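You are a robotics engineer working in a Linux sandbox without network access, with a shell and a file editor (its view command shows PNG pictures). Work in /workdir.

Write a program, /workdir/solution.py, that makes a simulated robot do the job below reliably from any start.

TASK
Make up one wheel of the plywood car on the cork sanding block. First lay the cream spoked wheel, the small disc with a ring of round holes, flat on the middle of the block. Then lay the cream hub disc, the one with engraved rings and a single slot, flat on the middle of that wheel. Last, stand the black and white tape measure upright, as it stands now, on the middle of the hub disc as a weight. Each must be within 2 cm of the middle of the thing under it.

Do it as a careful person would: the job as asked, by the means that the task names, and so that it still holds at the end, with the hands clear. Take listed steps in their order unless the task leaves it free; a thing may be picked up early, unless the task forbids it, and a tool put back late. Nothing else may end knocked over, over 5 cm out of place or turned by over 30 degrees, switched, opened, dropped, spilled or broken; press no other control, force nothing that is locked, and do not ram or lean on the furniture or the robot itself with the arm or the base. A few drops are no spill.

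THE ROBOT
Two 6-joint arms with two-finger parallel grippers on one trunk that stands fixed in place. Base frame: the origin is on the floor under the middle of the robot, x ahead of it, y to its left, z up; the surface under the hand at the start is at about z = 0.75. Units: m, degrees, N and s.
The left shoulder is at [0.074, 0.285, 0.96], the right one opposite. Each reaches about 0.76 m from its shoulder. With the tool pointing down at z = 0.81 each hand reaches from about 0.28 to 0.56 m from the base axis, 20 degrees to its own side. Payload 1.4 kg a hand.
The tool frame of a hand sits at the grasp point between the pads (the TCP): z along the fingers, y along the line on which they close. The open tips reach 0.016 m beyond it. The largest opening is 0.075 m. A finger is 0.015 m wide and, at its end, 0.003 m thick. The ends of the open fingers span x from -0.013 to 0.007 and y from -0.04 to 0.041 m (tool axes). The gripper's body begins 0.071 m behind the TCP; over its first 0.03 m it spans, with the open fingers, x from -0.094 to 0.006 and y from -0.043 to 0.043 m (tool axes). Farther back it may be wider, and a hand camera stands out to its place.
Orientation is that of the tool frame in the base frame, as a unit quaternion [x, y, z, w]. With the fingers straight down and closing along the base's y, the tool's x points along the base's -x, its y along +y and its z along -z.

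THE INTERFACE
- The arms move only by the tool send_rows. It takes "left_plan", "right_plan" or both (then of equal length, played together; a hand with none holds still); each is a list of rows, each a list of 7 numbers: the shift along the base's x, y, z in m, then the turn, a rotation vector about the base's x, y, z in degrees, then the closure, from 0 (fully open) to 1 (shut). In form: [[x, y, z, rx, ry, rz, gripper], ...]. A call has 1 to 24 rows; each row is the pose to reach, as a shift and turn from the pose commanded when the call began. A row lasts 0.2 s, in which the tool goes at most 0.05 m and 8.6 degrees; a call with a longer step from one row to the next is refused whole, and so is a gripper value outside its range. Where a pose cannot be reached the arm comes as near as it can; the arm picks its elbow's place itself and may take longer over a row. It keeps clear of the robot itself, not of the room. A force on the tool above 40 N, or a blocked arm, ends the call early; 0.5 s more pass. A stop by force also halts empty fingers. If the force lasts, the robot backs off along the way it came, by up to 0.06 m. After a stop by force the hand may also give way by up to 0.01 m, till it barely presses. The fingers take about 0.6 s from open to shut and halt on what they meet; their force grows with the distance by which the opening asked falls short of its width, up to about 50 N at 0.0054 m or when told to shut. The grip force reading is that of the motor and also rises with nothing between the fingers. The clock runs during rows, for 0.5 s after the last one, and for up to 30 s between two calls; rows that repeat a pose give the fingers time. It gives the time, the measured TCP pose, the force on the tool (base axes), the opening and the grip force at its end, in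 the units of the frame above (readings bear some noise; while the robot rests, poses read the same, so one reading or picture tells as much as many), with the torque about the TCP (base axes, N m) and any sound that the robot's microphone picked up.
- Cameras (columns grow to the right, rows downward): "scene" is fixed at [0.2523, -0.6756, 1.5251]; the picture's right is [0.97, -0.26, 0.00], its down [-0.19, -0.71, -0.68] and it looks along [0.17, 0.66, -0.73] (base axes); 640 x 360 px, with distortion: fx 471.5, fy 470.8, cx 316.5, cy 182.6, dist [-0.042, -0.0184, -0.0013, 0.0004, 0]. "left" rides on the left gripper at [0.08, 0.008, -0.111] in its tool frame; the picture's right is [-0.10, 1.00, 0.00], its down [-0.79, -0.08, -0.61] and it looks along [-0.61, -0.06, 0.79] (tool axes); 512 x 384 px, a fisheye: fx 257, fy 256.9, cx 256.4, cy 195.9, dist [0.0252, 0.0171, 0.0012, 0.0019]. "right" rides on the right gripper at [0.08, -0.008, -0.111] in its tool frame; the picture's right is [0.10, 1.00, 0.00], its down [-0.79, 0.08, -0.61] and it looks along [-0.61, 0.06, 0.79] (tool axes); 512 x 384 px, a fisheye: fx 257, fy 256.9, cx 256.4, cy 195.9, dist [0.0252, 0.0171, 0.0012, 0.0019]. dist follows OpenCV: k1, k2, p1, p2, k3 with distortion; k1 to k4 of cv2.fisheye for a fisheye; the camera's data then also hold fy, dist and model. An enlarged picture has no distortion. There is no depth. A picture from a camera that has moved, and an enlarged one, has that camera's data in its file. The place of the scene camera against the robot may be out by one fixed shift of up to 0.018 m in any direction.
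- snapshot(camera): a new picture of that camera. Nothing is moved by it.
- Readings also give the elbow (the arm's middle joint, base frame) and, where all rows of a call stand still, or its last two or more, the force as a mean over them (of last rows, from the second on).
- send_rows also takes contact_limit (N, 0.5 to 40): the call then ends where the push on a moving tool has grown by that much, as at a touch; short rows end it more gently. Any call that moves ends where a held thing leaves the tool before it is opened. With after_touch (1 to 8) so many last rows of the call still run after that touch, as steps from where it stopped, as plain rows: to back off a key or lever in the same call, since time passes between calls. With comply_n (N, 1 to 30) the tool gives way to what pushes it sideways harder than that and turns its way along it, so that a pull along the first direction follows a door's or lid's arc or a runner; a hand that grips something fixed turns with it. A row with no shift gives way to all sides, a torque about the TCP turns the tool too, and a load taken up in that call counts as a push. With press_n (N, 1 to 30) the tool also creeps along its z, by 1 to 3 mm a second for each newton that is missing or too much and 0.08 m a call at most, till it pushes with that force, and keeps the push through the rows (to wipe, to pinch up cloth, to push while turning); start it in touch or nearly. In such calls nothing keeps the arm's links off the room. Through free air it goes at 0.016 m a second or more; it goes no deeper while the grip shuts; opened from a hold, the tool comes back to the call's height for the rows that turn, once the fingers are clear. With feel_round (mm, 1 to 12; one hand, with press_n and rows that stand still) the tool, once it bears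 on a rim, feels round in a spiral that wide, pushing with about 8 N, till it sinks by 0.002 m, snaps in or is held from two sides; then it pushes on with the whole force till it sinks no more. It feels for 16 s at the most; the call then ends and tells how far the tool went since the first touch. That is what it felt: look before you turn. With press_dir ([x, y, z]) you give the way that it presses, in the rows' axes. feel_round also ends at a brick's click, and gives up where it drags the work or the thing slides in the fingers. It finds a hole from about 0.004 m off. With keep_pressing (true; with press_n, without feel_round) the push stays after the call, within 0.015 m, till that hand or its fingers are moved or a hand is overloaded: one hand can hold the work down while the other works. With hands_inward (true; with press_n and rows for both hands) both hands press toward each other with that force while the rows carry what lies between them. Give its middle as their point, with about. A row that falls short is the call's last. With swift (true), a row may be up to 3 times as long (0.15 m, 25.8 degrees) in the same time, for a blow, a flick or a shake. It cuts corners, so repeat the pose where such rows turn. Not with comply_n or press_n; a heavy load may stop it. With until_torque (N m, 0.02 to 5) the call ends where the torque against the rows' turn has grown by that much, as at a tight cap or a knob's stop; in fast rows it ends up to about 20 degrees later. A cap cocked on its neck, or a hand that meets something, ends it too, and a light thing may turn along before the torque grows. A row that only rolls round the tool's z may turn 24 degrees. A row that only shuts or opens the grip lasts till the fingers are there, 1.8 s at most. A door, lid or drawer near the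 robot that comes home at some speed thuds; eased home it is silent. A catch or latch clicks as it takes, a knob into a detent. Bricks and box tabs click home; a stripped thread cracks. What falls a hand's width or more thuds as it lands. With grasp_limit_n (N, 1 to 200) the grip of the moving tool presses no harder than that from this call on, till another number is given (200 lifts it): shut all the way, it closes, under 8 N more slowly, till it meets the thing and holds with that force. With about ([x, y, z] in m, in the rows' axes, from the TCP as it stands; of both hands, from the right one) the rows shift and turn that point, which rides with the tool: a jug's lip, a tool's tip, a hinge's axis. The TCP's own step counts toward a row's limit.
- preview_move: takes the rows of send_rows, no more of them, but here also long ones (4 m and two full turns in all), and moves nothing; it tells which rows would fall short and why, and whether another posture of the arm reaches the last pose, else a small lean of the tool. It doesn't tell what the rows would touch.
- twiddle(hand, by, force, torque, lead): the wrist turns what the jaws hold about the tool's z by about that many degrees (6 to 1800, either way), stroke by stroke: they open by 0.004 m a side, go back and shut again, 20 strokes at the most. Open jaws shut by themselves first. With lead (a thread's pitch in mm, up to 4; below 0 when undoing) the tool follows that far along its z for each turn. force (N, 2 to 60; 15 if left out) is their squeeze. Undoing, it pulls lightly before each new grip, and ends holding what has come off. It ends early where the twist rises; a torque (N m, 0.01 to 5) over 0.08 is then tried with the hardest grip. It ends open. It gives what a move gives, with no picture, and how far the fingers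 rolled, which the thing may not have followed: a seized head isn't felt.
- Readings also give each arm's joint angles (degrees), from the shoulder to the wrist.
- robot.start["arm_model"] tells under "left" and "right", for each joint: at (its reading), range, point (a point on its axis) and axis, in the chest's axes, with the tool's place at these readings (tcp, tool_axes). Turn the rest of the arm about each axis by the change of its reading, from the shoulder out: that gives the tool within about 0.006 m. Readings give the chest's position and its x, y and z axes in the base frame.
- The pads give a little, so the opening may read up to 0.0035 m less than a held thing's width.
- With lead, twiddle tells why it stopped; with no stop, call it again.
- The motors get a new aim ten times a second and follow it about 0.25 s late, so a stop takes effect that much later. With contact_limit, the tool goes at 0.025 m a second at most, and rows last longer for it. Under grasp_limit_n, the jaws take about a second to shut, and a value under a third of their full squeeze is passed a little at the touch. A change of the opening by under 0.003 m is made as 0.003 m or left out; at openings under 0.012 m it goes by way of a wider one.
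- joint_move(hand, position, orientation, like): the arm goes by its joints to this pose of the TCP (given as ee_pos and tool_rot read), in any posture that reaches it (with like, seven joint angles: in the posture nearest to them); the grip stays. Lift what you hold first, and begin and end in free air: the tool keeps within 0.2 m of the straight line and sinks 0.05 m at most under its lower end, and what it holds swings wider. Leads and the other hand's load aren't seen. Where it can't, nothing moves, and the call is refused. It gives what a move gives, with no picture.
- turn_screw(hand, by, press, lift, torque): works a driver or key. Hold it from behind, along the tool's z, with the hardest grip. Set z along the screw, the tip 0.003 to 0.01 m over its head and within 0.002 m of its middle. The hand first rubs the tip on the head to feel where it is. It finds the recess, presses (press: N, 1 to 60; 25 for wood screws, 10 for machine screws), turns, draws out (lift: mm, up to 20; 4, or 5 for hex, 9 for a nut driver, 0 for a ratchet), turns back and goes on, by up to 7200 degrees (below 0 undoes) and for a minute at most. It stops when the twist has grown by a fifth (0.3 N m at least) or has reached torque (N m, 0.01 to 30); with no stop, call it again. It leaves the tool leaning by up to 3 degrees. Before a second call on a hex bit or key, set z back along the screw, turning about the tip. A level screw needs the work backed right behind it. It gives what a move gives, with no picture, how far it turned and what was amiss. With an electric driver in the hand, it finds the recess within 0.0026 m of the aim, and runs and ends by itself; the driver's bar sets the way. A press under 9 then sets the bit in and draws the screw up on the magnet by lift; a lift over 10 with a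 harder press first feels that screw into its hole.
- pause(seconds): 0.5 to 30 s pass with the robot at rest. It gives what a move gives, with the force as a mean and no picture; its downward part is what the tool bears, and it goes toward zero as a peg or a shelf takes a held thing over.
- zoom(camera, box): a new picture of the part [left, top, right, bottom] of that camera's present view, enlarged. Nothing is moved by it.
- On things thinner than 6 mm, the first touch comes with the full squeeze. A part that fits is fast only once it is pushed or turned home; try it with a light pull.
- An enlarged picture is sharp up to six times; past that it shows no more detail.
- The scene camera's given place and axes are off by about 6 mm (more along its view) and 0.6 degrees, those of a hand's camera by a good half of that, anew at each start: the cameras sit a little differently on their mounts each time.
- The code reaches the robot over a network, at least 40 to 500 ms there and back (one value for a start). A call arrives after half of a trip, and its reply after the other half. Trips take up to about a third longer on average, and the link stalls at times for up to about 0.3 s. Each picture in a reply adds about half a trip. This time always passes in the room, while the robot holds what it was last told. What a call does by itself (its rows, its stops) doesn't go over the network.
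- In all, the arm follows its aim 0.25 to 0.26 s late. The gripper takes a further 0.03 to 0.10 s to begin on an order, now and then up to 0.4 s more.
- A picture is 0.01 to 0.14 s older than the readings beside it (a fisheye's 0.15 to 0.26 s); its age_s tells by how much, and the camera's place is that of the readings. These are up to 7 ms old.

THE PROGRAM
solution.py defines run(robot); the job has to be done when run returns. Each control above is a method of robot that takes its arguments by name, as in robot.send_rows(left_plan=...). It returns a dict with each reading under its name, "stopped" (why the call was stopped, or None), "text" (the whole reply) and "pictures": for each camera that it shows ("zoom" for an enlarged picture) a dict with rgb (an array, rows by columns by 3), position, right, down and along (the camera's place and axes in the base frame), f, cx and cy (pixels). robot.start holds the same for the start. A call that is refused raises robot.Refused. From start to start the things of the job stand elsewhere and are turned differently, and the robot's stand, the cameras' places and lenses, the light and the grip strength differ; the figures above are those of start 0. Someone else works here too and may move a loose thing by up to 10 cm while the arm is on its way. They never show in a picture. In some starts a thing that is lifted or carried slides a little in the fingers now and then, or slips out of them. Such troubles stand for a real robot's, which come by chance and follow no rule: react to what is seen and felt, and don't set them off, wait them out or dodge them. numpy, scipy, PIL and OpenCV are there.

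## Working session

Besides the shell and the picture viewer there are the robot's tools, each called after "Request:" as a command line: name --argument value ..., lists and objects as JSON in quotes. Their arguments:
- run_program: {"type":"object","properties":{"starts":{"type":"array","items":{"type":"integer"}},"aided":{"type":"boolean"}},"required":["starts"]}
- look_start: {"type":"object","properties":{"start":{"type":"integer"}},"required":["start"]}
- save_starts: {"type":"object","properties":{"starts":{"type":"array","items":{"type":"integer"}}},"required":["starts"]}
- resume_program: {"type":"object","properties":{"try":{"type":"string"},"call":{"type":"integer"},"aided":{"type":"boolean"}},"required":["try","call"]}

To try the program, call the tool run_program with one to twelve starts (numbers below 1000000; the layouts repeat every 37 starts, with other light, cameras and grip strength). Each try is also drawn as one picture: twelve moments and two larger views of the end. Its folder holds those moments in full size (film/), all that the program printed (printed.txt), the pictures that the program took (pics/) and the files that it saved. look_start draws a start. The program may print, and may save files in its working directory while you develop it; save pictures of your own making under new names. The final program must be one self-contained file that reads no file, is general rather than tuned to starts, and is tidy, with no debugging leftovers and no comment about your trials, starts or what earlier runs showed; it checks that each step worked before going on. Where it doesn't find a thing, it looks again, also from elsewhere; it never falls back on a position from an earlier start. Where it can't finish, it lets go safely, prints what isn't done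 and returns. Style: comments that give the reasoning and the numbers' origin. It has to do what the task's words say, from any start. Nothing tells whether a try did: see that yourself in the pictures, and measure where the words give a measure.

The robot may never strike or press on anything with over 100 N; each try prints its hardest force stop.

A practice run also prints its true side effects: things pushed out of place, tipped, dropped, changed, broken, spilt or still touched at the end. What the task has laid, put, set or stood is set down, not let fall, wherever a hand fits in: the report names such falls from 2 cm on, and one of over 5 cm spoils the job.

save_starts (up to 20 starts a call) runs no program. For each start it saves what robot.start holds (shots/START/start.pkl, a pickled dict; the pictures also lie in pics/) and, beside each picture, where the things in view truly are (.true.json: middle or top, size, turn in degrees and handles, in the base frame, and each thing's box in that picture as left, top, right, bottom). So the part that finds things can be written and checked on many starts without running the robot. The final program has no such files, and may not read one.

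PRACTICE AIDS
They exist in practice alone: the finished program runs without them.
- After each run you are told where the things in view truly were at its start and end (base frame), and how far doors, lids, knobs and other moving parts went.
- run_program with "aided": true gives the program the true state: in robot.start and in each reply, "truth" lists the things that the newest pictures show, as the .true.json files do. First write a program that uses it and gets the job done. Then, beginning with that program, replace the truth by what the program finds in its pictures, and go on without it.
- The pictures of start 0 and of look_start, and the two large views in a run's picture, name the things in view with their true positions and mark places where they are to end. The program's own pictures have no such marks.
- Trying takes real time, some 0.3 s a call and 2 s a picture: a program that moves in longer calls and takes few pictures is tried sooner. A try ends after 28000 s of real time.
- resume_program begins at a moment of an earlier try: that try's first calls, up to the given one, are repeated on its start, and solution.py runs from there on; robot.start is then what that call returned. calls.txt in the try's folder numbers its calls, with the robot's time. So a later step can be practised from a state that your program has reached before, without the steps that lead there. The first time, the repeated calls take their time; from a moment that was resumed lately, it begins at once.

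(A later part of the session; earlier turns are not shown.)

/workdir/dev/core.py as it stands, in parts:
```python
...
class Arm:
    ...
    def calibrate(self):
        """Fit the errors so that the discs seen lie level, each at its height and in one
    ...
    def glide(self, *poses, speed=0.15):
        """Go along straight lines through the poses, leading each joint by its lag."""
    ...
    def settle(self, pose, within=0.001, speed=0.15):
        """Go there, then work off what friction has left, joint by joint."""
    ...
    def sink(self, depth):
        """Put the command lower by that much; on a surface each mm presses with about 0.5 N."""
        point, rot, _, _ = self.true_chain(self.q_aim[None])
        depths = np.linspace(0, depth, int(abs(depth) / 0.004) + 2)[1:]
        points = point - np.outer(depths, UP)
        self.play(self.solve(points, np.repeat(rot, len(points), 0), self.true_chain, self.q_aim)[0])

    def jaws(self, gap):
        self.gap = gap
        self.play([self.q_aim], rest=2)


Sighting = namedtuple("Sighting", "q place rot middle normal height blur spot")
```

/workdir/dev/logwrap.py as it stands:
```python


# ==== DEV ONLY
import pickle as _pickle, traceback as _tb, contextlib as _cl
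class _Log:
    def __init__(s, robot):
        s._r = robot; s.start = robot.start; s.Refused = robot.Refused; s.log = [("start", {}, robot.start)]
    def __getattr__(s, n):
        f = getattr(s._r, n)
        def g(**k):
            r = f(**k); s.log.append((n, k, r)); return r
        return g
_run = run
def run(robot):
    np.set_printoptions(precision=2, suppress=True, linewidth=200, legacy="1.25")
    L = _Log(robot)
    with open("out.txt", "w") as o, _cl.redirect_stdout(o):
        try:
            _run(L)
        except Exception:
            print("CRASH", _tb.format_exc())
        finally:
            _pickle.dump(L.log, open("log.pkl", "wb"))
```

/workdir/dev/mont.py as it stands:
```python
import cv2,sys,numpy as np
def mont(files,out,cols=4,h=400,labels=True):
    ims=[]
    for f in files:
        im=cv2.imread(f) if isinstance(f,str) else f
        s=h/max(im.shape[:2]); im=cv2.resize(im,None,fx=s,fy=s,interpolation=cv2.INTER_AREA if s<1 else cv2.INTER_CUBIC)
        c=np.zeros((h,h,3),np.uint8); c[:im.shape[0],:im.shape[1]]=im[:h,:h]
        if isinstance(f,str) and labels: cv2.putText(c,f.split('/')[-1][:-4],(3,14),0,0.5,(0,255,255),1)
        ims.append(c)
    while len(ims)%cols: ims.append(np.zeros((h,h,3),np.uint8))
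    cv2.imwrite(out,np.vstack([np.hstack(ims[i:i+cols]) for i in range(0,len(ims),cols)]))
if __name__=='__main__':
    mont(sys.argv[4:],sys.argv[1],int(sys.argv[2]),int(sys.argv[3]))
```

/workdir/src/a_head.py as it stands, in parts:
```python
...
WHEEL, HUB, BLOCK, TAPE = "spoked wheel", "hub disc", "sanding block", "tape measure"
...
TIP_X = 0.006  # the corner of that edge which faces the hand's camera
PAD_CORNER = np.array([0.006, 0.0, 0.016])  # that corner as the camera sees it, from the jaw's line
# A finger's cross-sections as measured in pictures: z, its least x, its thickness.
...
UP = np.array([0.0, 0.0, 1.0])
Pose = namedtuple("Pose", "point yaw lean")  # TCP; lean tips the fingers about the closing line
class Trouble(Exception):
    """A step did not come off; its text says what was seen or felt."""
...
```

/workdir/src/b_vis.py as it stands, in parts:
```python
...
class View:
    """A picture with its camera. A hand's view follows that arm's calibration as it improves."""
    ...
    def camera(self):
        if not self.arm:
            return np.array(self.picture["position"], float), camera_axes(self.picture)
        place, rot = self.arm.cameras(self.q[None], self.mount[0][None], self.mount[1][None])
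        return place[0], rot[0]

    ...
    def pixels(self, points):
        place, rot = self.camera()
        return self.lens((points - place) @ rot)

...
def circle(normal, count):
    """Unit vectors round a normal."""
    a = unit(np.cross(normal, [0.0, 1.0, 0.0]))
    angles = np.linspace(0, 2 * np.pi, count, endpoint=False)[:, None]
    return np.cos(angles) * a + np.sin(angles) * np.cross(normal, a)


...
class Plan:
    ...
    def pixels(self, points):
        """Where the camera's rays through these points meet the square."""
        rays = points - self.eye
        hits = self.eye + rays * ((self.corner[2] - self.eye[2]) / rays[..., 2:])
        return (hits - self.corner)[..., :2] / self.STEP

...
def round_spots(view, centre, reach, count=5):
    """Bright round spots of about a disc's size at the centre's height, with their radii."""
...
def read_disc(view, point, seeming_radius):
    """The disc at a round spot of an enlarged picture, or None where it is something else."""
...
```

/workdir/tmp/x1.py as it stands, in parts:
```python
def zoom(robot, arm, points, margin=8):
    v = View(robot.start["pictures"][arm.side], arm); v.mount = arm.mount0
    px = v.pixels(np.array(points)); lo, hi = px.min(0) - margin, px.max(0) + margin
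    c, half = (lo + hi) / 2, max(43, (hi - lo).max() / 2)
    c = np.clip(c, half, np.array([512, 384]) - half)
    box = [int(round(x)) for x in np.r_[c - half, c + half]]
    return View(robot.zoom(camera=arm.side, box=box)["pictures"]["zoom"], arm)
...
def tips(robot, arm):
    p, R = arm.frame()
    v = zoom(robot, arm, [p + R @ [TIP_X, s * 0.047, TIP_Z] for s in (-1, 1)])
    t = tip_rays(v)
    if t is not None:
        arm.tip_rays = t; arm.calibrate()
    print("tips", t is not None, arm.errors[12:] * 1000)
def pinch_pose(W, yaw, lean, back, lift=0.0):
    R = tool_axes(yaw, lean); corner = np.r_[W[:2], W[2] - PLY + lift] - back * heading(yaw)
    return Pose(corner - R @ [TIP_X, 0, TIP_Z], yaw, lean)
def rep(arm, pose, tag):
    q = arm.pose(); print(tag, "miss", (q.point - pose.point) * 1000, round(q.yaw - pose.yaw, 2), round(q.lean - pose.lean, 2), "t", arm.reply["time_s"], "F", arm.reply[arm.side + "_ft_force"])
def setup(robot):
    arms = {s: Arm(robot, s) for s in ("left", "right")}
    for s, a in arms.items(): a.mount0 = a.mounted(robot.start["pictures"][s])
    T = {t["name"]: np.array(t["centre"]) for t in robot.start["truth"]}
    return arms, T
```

View /workdir/tmp/a.png

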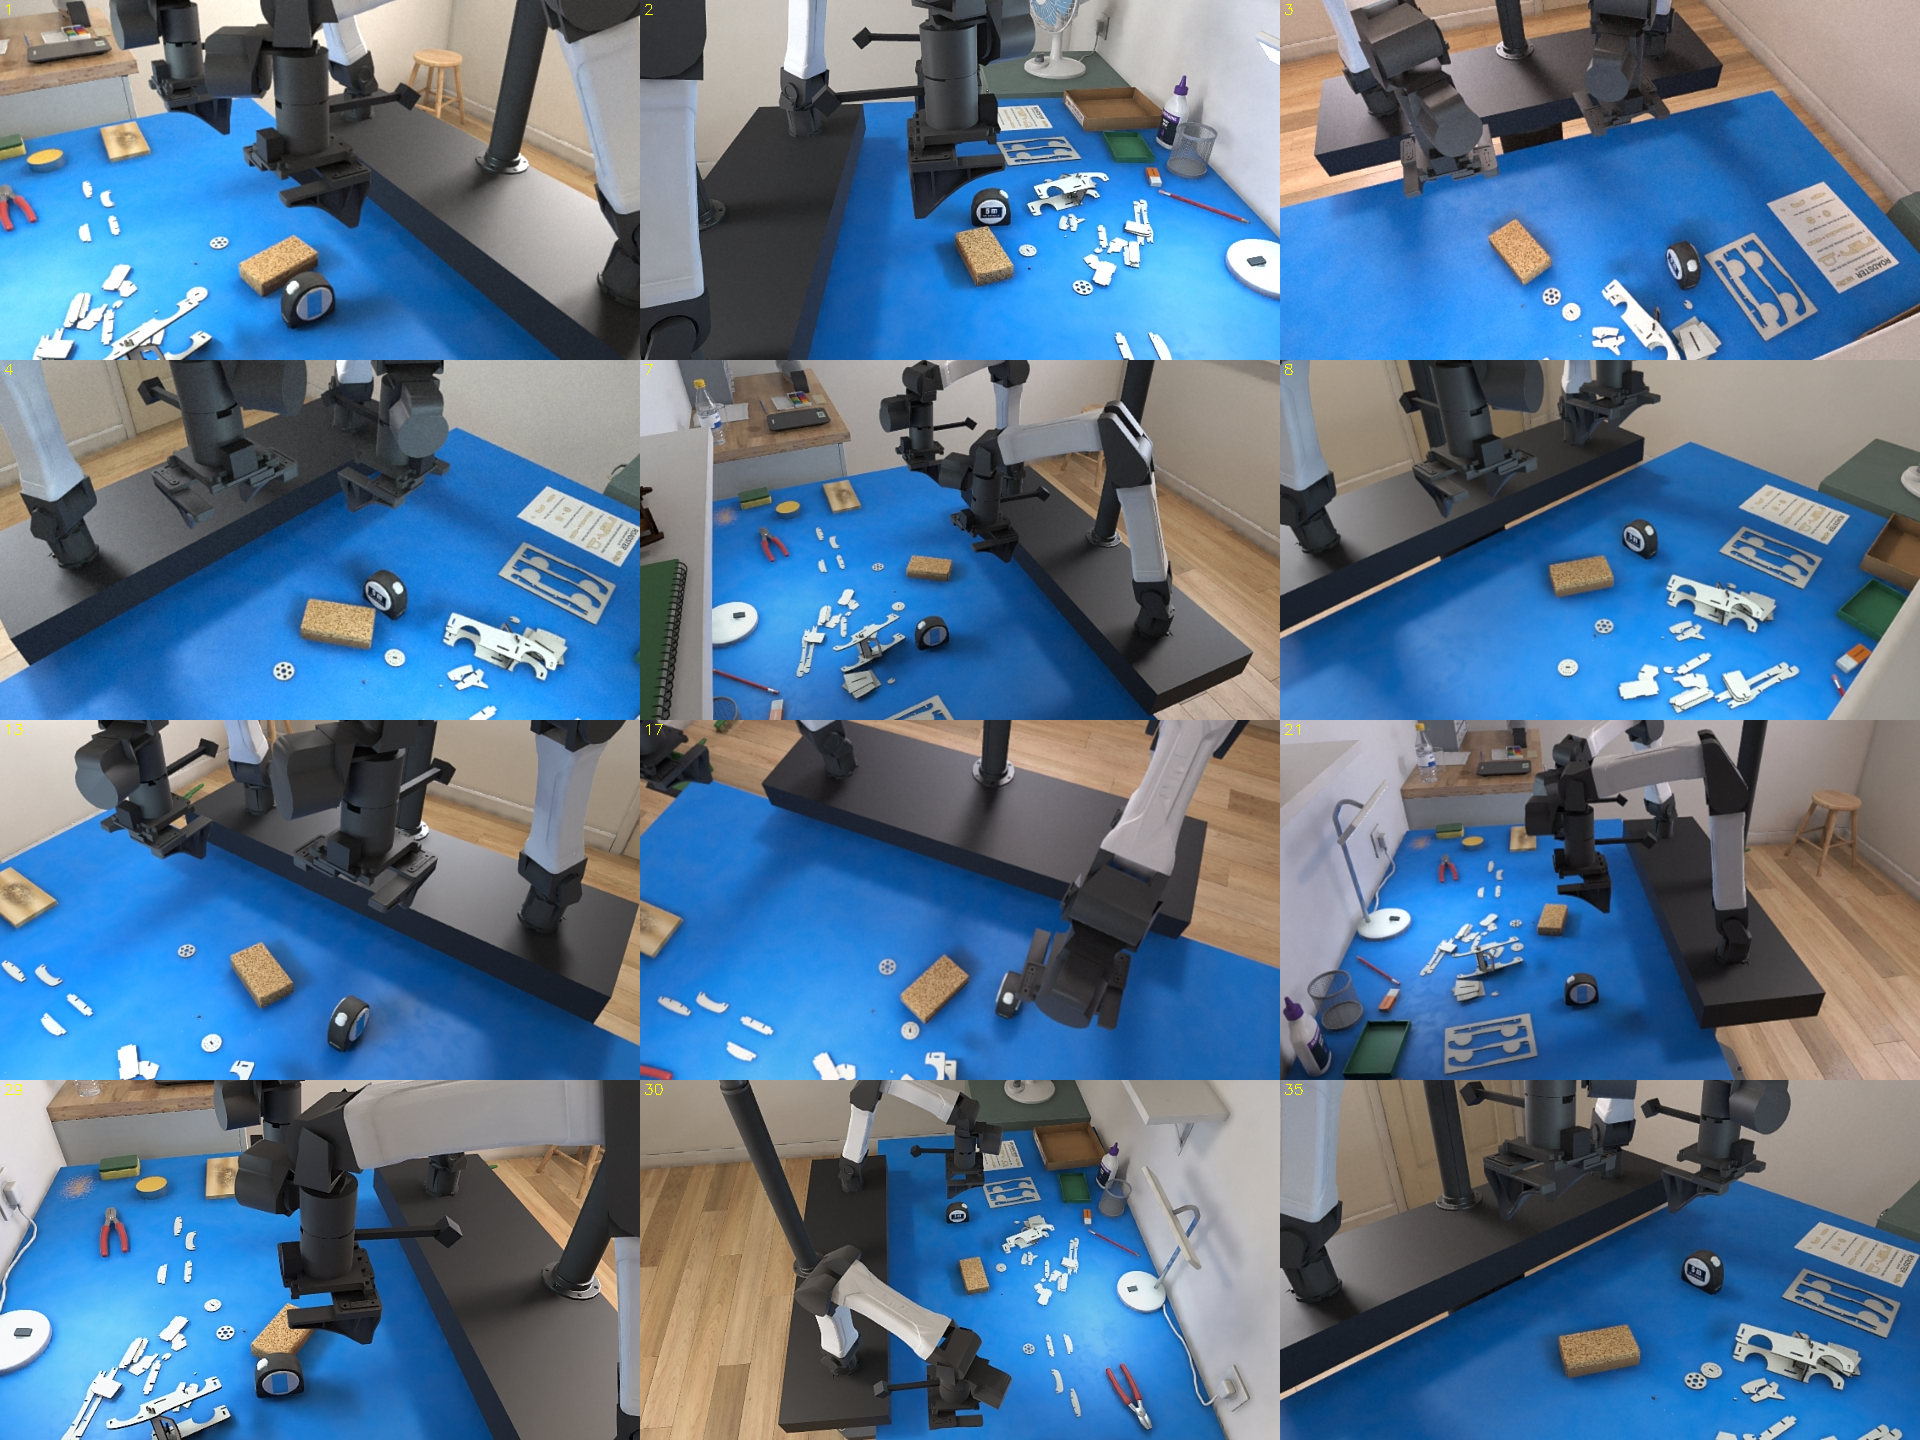

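```bash
cd /workdir && python - <<'E'
import re
s=open('src/a_head.py').read()
s=s.replace("PAD_CORNER = np.array([0.006, 0.0, 0.016])","PAD_CORNER = np.array([0.006, 0.0, 0.0133])")
open('src/a_head.py','w').write(s)
E
cat > tmp/x3.py <<'E'
def sight2(robot, arm, P, spot, rng=0.03, add=True):
    v = zoom(robot, arm, P + rng * circle(UP, 8))
    for s in round_spots(v, P, rng + 0.02):
        d = read_disc(v, *s)
        if d and d.name == spot:
            if add:
                arm.sightings.append(Sighting(v.q, *v.mount, d.middle, d.facing, P[2], np.radians(0.12), spot)); arm.calibrate()
            place, rot = v.camera(); W = place + rot @ d.middle
            print("  see", d.name, W * 1000, "tilt", np.degrees(rot @ d.facing)[:2])
            return W
    raise Trouble("no disc")
def run(robot):
    arms, T = setup(robot)
    sc = View(robot.start["pictures"]["scene"])
    for n in (TAPE, BLOCK, HUB, WHEEL):
        c = sc.pixels(T[n]); h = 54 if n in (TAPE, BLOCK) else 54
        c = np.clip(c, [h, h * 0.5625], [640 - h, 360 - h * 0.5625])
        robot.zoom(camera="scene", box=[int(c[0] - h), int(c[1] - h * 0.5625), int(c[0] + h), int(c[1] + h * 0.5625)])
    a, r = arms["left"], arms["right"]
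    r.glide(Pose(np.array([0.34, -0.22, 0.98]), 0, 0)); a.glide(Pose(np.array([0.34, 0.22, 0.98]), 0, 0))
    robot.snapshot(camera="right"); robot.snapshot(camera="left"); robot.snapshot(camera="scene")
    r.glide(Pose(np.array([0.27, -0.42, 0.95]), -20, 0))
    tips(robot, a)
    H = np.r_[T[HUB][:2], 0.753]
    a.glide(pinch_pose(H, -30, 15, 0.005, 0.11)); robot.snapshot(camera="left"); H = sight2(robot, a, H, HUB, 0.05)
    a.glide(pinch_pose(H, 0, 15, 0.005, 0.09)); H = sight2(robot, a, H, HUB)
    B = T[BLOCK]
    a.glide(Pose(np.r_[B[:2], 0.88], -20, 10)); robot.snapshot(camera="left")
    C = T[TAPE]
    for dx, dy, z, yaw, lean in [(0.0, 0, 0.93, 0, 0), (0.03, 0.0, 0.88, 0, 0), (0.0, 0.0, 0.87, 70, 0), (0.0, 0.0, 0.87, -70, 0), (0, 0, 0.85, 0, 15)]:
        a.glide(Pose(np.array([C[0] + dx, C[1] + dy, z]), yaw, lean)); robot.snapshot(camera="left"); zoom(robot, a, C + 0.055 * np.vstack([circle(UP, 8), UP, -UP]))
    P = Pose(np.array([C[0], C[1], 0.79]), 0, 15)
    a.settle(P, speed=0.06); robot.snapshot(camera="left")
    a.jaws(0.0); print("grip", a.width, a.reply["left_grip_force"]); robot.snapshot(camera="left")
    a.glide(P._replace(point=P.point + 0.06 * UP), speed=0.08); rep(a, P, "lifted"); robot.snapshot(camera="left")
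    Q = Pose(np.r_[H[:2], 0.793], -10, 15)
    a.glide(Q._replace(point=Q.point + 0.06 * UP)); robot.snapshot(camera="left")
    a.settle(Q._replace(point=Q.point + 0.015 * UP), speed=0.06); rep(a, Q, "low"); robot.snapshot(camera="left")
    a.glide(Q, speed=0.015); rep(a, Q, "touch"); a.sink(0.004); rep(a, Q, "sunk"); robot.snapshot(camera="left")
    a.jaws(0.04); a.jaws(0.075); rep(a, Q, "open"); robot.snapshot(camera="left")
    a.glide(Q._replace(point=Q.point + 0.08 * UP), speed=0.08); robot.snapshot(camera="left"); robot.snapshot(camera="scene")
    print(np.degrees(a.errors[:6]), a.errors[6:9] * 1000)
E
cat src/a_head.py src/b_vis.py src/c_arm.py > dev/core.py; cat dev/core.py tmp/x1.py tmp/x3.py dev/logwrap.py > solution.py; python -c "import solution"
```

```text
(no output)
```

Request:
run_program --starts '[16,32,9]' --aided true

```text
start 16: the program ran to its end; ended at 68 s after 62 calls; force stops 0; side effects: none; picture: runs/007_start16/film.png
truly, at the start (base frame, m): spoked wheel middle [0.472, -0.124, 0.751], turned 98.0 degrees; sanding block middle [0.367, 0.005, 0.765], turned -174.0 degrees; hub disc middle [0.443, 0.123, 0.751], turned -88.0 degrees; tape measure middle [0.374, 0.249, 0.783], turned 0.0 degrees; display base middle [0.505, -0.555, 0.756], turned -90.0 degrees; side panel middle [0.585, 0.14, 0.807], turned 18.0 degrees; windscreen frame middle [0.585, 0.168, 0.789], turned 108.0 degrees; wing mirror middle [0.566, 0.239, 0.751], turned 40.0 degrees; steering wheel middle [0.588, 0.154, 0.771], turned 108.0 degrees; side panel middle [0.58, 0.156, 0.757], turned 18.0 degrees; front bumper middle [0.609, -0.36, 0.751], turned -90.0 degrees; steering column middle [0.598, 0.156, 0.771], turned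 18.0 degrees; rear bumper middle [0.579, -0.3, 0.751], turned -90.0 degrees; dashboard middle [0.566, 0.091, 0.751], turned -109.0 degrees; bulkhead middle [0.608, 0.148, 0.78], turned 108.0 degrees; console rib middle [0.59, 0.09, 0.751], turned -99.0 degrees
truly, at the end (base frame, m): spoked wheel middle [0.472, -0.124, 0.751], turned 98.0 degrees; sanding block middle [0.367, 0.005, 0.765], turned -174.0 degrees; hub disc middle [0.444, 0.123, 0.751], turned -88.0 degrees; tape measure middle [0.441, 0.124, 0.786], turned -9.0 degrees; side panel middle [0.585, 0.14, 0.807], turned 18.0 degrees; dashboard middle [0.566, 0.091, 0.751], turned -109.0 degrees; windscreen frame middle [0.585, 0.168, 0.789], turned 108.0 degrees; side panel middle [0.58, 0.156, 0.757], turned 18.0 degrees; steering wheel middle [0.588, 0.154, 0.771], turned 108.0 degrees; console rib middle [0.59, 0.09, 0.751], turned -99.0 degrees; steering column middle [0.598, 0.156, 0.771], turned 18.0 degrees; bulkhead middle [0.608, 0.148, 0.78], turned 108.0 degrees; wing mirror middle [0.566, 0.239, 0.751], turned 40.0 degrees; axle bar middle [0.624, 0.048, 0.751], turned -102.0 degrees; wing mirror middle [0.605, 0.01, 0.751], turned -116.0 degrees; belly plate middle [0.622, 0.223, 0.751], turned -78.0 degrees

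start 32: the program ran to its end; ended at 72 s after 60 calls; force stops 0; side effects: none; picture: runs/007_start32/film.png
truly, at the start (base frame, m): spoked wheel middle [0.412, -0.184, 0.751], turned -165.0 degrees; sanding block middle [0.394, 0.013, 0.765], turned -87.0 degrees; hub disc middle [0.48, 0.019, 0.751], turned 53.0 degrees; tape measure middle [0.502, 0.231, 0.783], turned 0.0 degrees; side panel middle [0.585, 0.09, 0.807], turned 18.0 degrees; windscreen frame middle [0.585, 0.118, 0.789], turned 108.0 degrees; wing mirror middle [0.566, 0.189, 0.751], turned 40.0 degrees; side panel middle [0.58, 0.106, 0.757], turned 18.0 degrees; steering wheel middle [0.588, 0.104, 0.771], turned 108.0 degrees; steering column middle [0.598, 0.106, 0.771], turned 18.0 degrees; dashboard middle [0.566, 0.041, 0.751], turned -109.0 degrees; bulkhead middle [0.608, 0.098, 0.78], turned 108.0 degrees; floor plate middle [0.597, -0.099, 0.754], turned -123.0 degrees; seat side middle [0.592, -0.076, 0.751], turned -68.0 degrees; console rib middle [0.59, 0.04, 0.751], turned -99.0 degrees; axle bar middle [0.58, -0.25, 0.751], turned -90.0 degrees
truly, at the end (base frame, m): spoked wheel middle [0.412, -0.184, 0.751], turned -165.0 degrees; sanding block middle [0.394, 0.013, 0.765], turned -87.0 degrees; tape measure middle [0.475, 0.02, 0.786], turned -9.0 degrees; side panel middle [0.586, 0.089, 0.807], turned 25.0 degrees; dashboard middle [0.566, 0.041, 0.751], turned -109.0 degrees; console rib middle [0.59, 0.04, 0.751], turned -99.0 degrees; windscreen frame middle [0.583, 0.117, 0.789], turned 115.0 degrees; steering wheel middle [0.587, 0.103, 0.771], turned 114.0 degrees; side panel middle [0.579, 0.104, 0.757], turned 25.0 degrees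; bulkhead middle [0.607, 0.099, 0.78], turned 115.0 degrees; steering column middle [0.597, 0.106, 0.771], turned 25.0 degrees; wing mirror middle [0.605, -0.04, 0.751], turned -116.0 degrees; seat side middle [0.592, -0.076, 0.751], turned -68.0 degrees; axle bar middle [0.624, -0.002, 0.751], turned -102.0 degrees; floor plate middle [0.597, -0.099, 0.754], turned -123.0 degrees; seat side middle [0.64, -0.032, 0.751], turned -135.0 degrees

start 9: the program ran to its end; ended at 71 s after 62 calls; force stops 0; side effects: none; picture: runs/007_start9/film.png
truly, at the start (base frame, m): spoked wheel middle [0.525, -0.227, 0.751], turned -23.0 degrees; sanding block middle [0.364, -0.107, 0.765], turned -21.0 degrees; hub disc middle [0.468, 0.001, 0.751], turned 13.0 degrees; tape measure middle [0.446, 0.18, 0.783], turned 0.0 degrees; display base middle [0.505, -0.605, 0.756], turned -90.0 degrees; side panel middle [0.585, 0.09, 0.807], turned 18.0 degrees; windscreen frame middle [0.585, 0.118, 0.789], turned 108.0 degrees; wing mirror middle [0.566, 0.189, 0.751], turned 40.0 degrees; steering wheel middle [0.588, 0.104, 0.771], turned 108.0 degrees; side panel middle [0.58, 0.106, 0.757], turned 18.0 degrees; dashboard middle [0.566, 0.041, 0.751], turned -109.0 degrees; bulkhead middle [0.608, 0.098, 0.78], turned 108.0 degrees; front bumper middle [0.609, -0.41, 0.751], turned -90.0 degrees; console rib middle [0.59, 0.04, 0.751], turned -99.0 degrees; rear bumper middle [0.579, -0.35, 0.751], turned -90.0 degrees; belly plate middle [0.622, 0.173, 0.751], turned -78.0 degrees
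truly, at the end (base frame, m): spoked wheel middle [0.525, -0.227, 0.751], turned -23.0 degrees; sanding block middle [0.364, -0.107, 0.765], turned -21.0 degrees; hub disc middle [0.468, 0.001, 0.751], turned 13.0 degrees; tape measure middle [0.463, 0.003, 0.786], turned -10.0 degrees; dashboard middle [0.566, 0.041, 0.751], turned -109.0 degrees; side panel middle [0.585, 0.09, 0.807], turned 18.0 degrees; console rib middle [0.59, 0.04, 0.751], turned -99.0 degrees; seat side middle [0.592, -0.076, 0.751], turned -68.0 degrees; wing mirror middle [0.605, -0.04, 0.751], turned -116.0 degrees; windscreen frame middle [0.585, 0.118, 0.789], turned 108.0 degrees; steering wheel middle [0.588, 0.104, 0.771], turned 108.0 degrees; side panel middle [0.58, 0.106, 0.757], turned 18.0 degrees; bulkhead middle [0.608, 0.098, 0.78], turned 108.0 degrees; axle bar middle [0.624, -0.002, 0.751], turned -102.0 degrees; floor plate middle [0.597, -0.099, 0.754], turned -123.0 degrees; seat side middle [0.64, -0.032, 0.751], turned -135.0 degrees
```

```bash
cd /workdir && cat runs/007_start*/out.txt; ls runs/007_start16/pics | grep png | tr '\n' ' '; python dev/mont.py tmp/a.png 5 400 $(ls runs/007_start16/pics/*.png | sed -n 4,23p); python dev/mont.py tmp/b.png 5 400 $(ls runs/007_start16/pics/*.png | sed -n 24,43p)
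```

```text
tips True [ 0.53  2.8  -1.05]
  see hub disc [441.54 121.46 753.  ] tilt [-0. -0.]
  see hub disc [442.5  120.46 752.8 ] tilt [ 0.   -0.08]
grip 0.0318 53.3
lifted miss [-5.44  0.91 54.26] -0.02 -1.42 t 46.4 F [-3.2, 1.9, -4.7]
low miss [-2.53  1.66 11.27] -0.24 -0.7 t 57.6 F [1.5, -1.7, -3.3]
touch miss [-3.73  2.27  1.1 ] -0.14 -0.8 t 59.6 F [-1.2, 0.1, 0.5]
sunk miss [-3.24  2.17  0.78] -0.13 -0.7 t 61.0 F [-3.0, 1.2, 4.7]
open miss [-0.55  0.57 -4.35] 0.03 0.03 t 64.5 F [-0.6, -0.1, 1.3]
[-0.    0.04  0.04 -1.16 -4.8  -2.15] [-0.    0.    0.24]
tips True [0.95 2.36 1.1 ]
  see hub disc [478.17  10.87 753.02] tilt [-0. -0.]
  see hub disc [478.57  10.3  753.03] tilt [ 0.02 -0.04]
grip 0.0317 55.6
lifted miss [-6.14  0.77 50.18] -0.02 -1.69 t 48.0 F [0.7, -0.9, -4.5]
low miss [-3.48  3.32 10.73] 0.05 -1.02 t 60.9 F [-5.3, 4.0, -2.5]
touch miss [-4.32  1.8   1.31] -0.18 -0.91 t 63.2 F [-3.8, 2.6, 1.3]
sunk miss [-4.51  1.32  1.21] -0.18 -0.91 t 64.6 F [-1.2, 1.1, 3.2]
open miss [-1.14  0.2  -3.27] -0.02 -0.07 t 68.2 F [-1.8, 1.0, 0.4]
[-0.    0.25  0.23  2.29 -1.12  0.75] [-0.   -0.   -2.96]
tips True [ 1.56 -0.86 -5.28]
  see hub disc [467.05 -10.14 753.  ] tilt [-0.  0.]
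  see hub disc [467.14 -10.18 752.94] tilt [-0.02 -0.02]
grip 0.032 54.8
lifted miss [-6.32  1.28 51.28] 0.1 -1.46 t 49.5 F [-0.1, -1.2, -5.2]
low miss [-1.1   1.91  9.91] 0.15 -0.62 t 61.3 F [1.5, -1.4, -2.5]
touch miss [-5.1   2.11 -1.71] 0.07 -1.1 t 63.4 F [1.9, -0.8, 2.4]
sunk miss [-4.81  2.39 -1.91] 0.07 -1.1 t 64.7 F [1.6, -2.3, 3.5]
open miss [-2.92  0.78 -5.22] 0.01 -0.59 t 68.0 F [-3.7, 3.4, 1.6]
[ 0.    0.15  0.12  3.86  0.41 -0.99] [-0.   -0.   -0.53]
000_left.png 000_right.png 000_scene.png 001_zoom.png 002_zoom.png 003_zoom.png 004_zoom.png 008_right.png 009_left.png 010_scene.png 012_zoom.png 015_left.png 016_zoom.png 018_zoom.png 021_left.png 023_left.png 024_zoom.png 027_left.png 028_zoom.png 030_left.png 031_zoom.png 035_left.png 036_zoom.png 039_left.png 040_zoom.png 046_left.png 048_left.png 050_left.png 053_left.png 062_left.png 066_left.png 069_left.png 072_left.png 073_scene.png 
```

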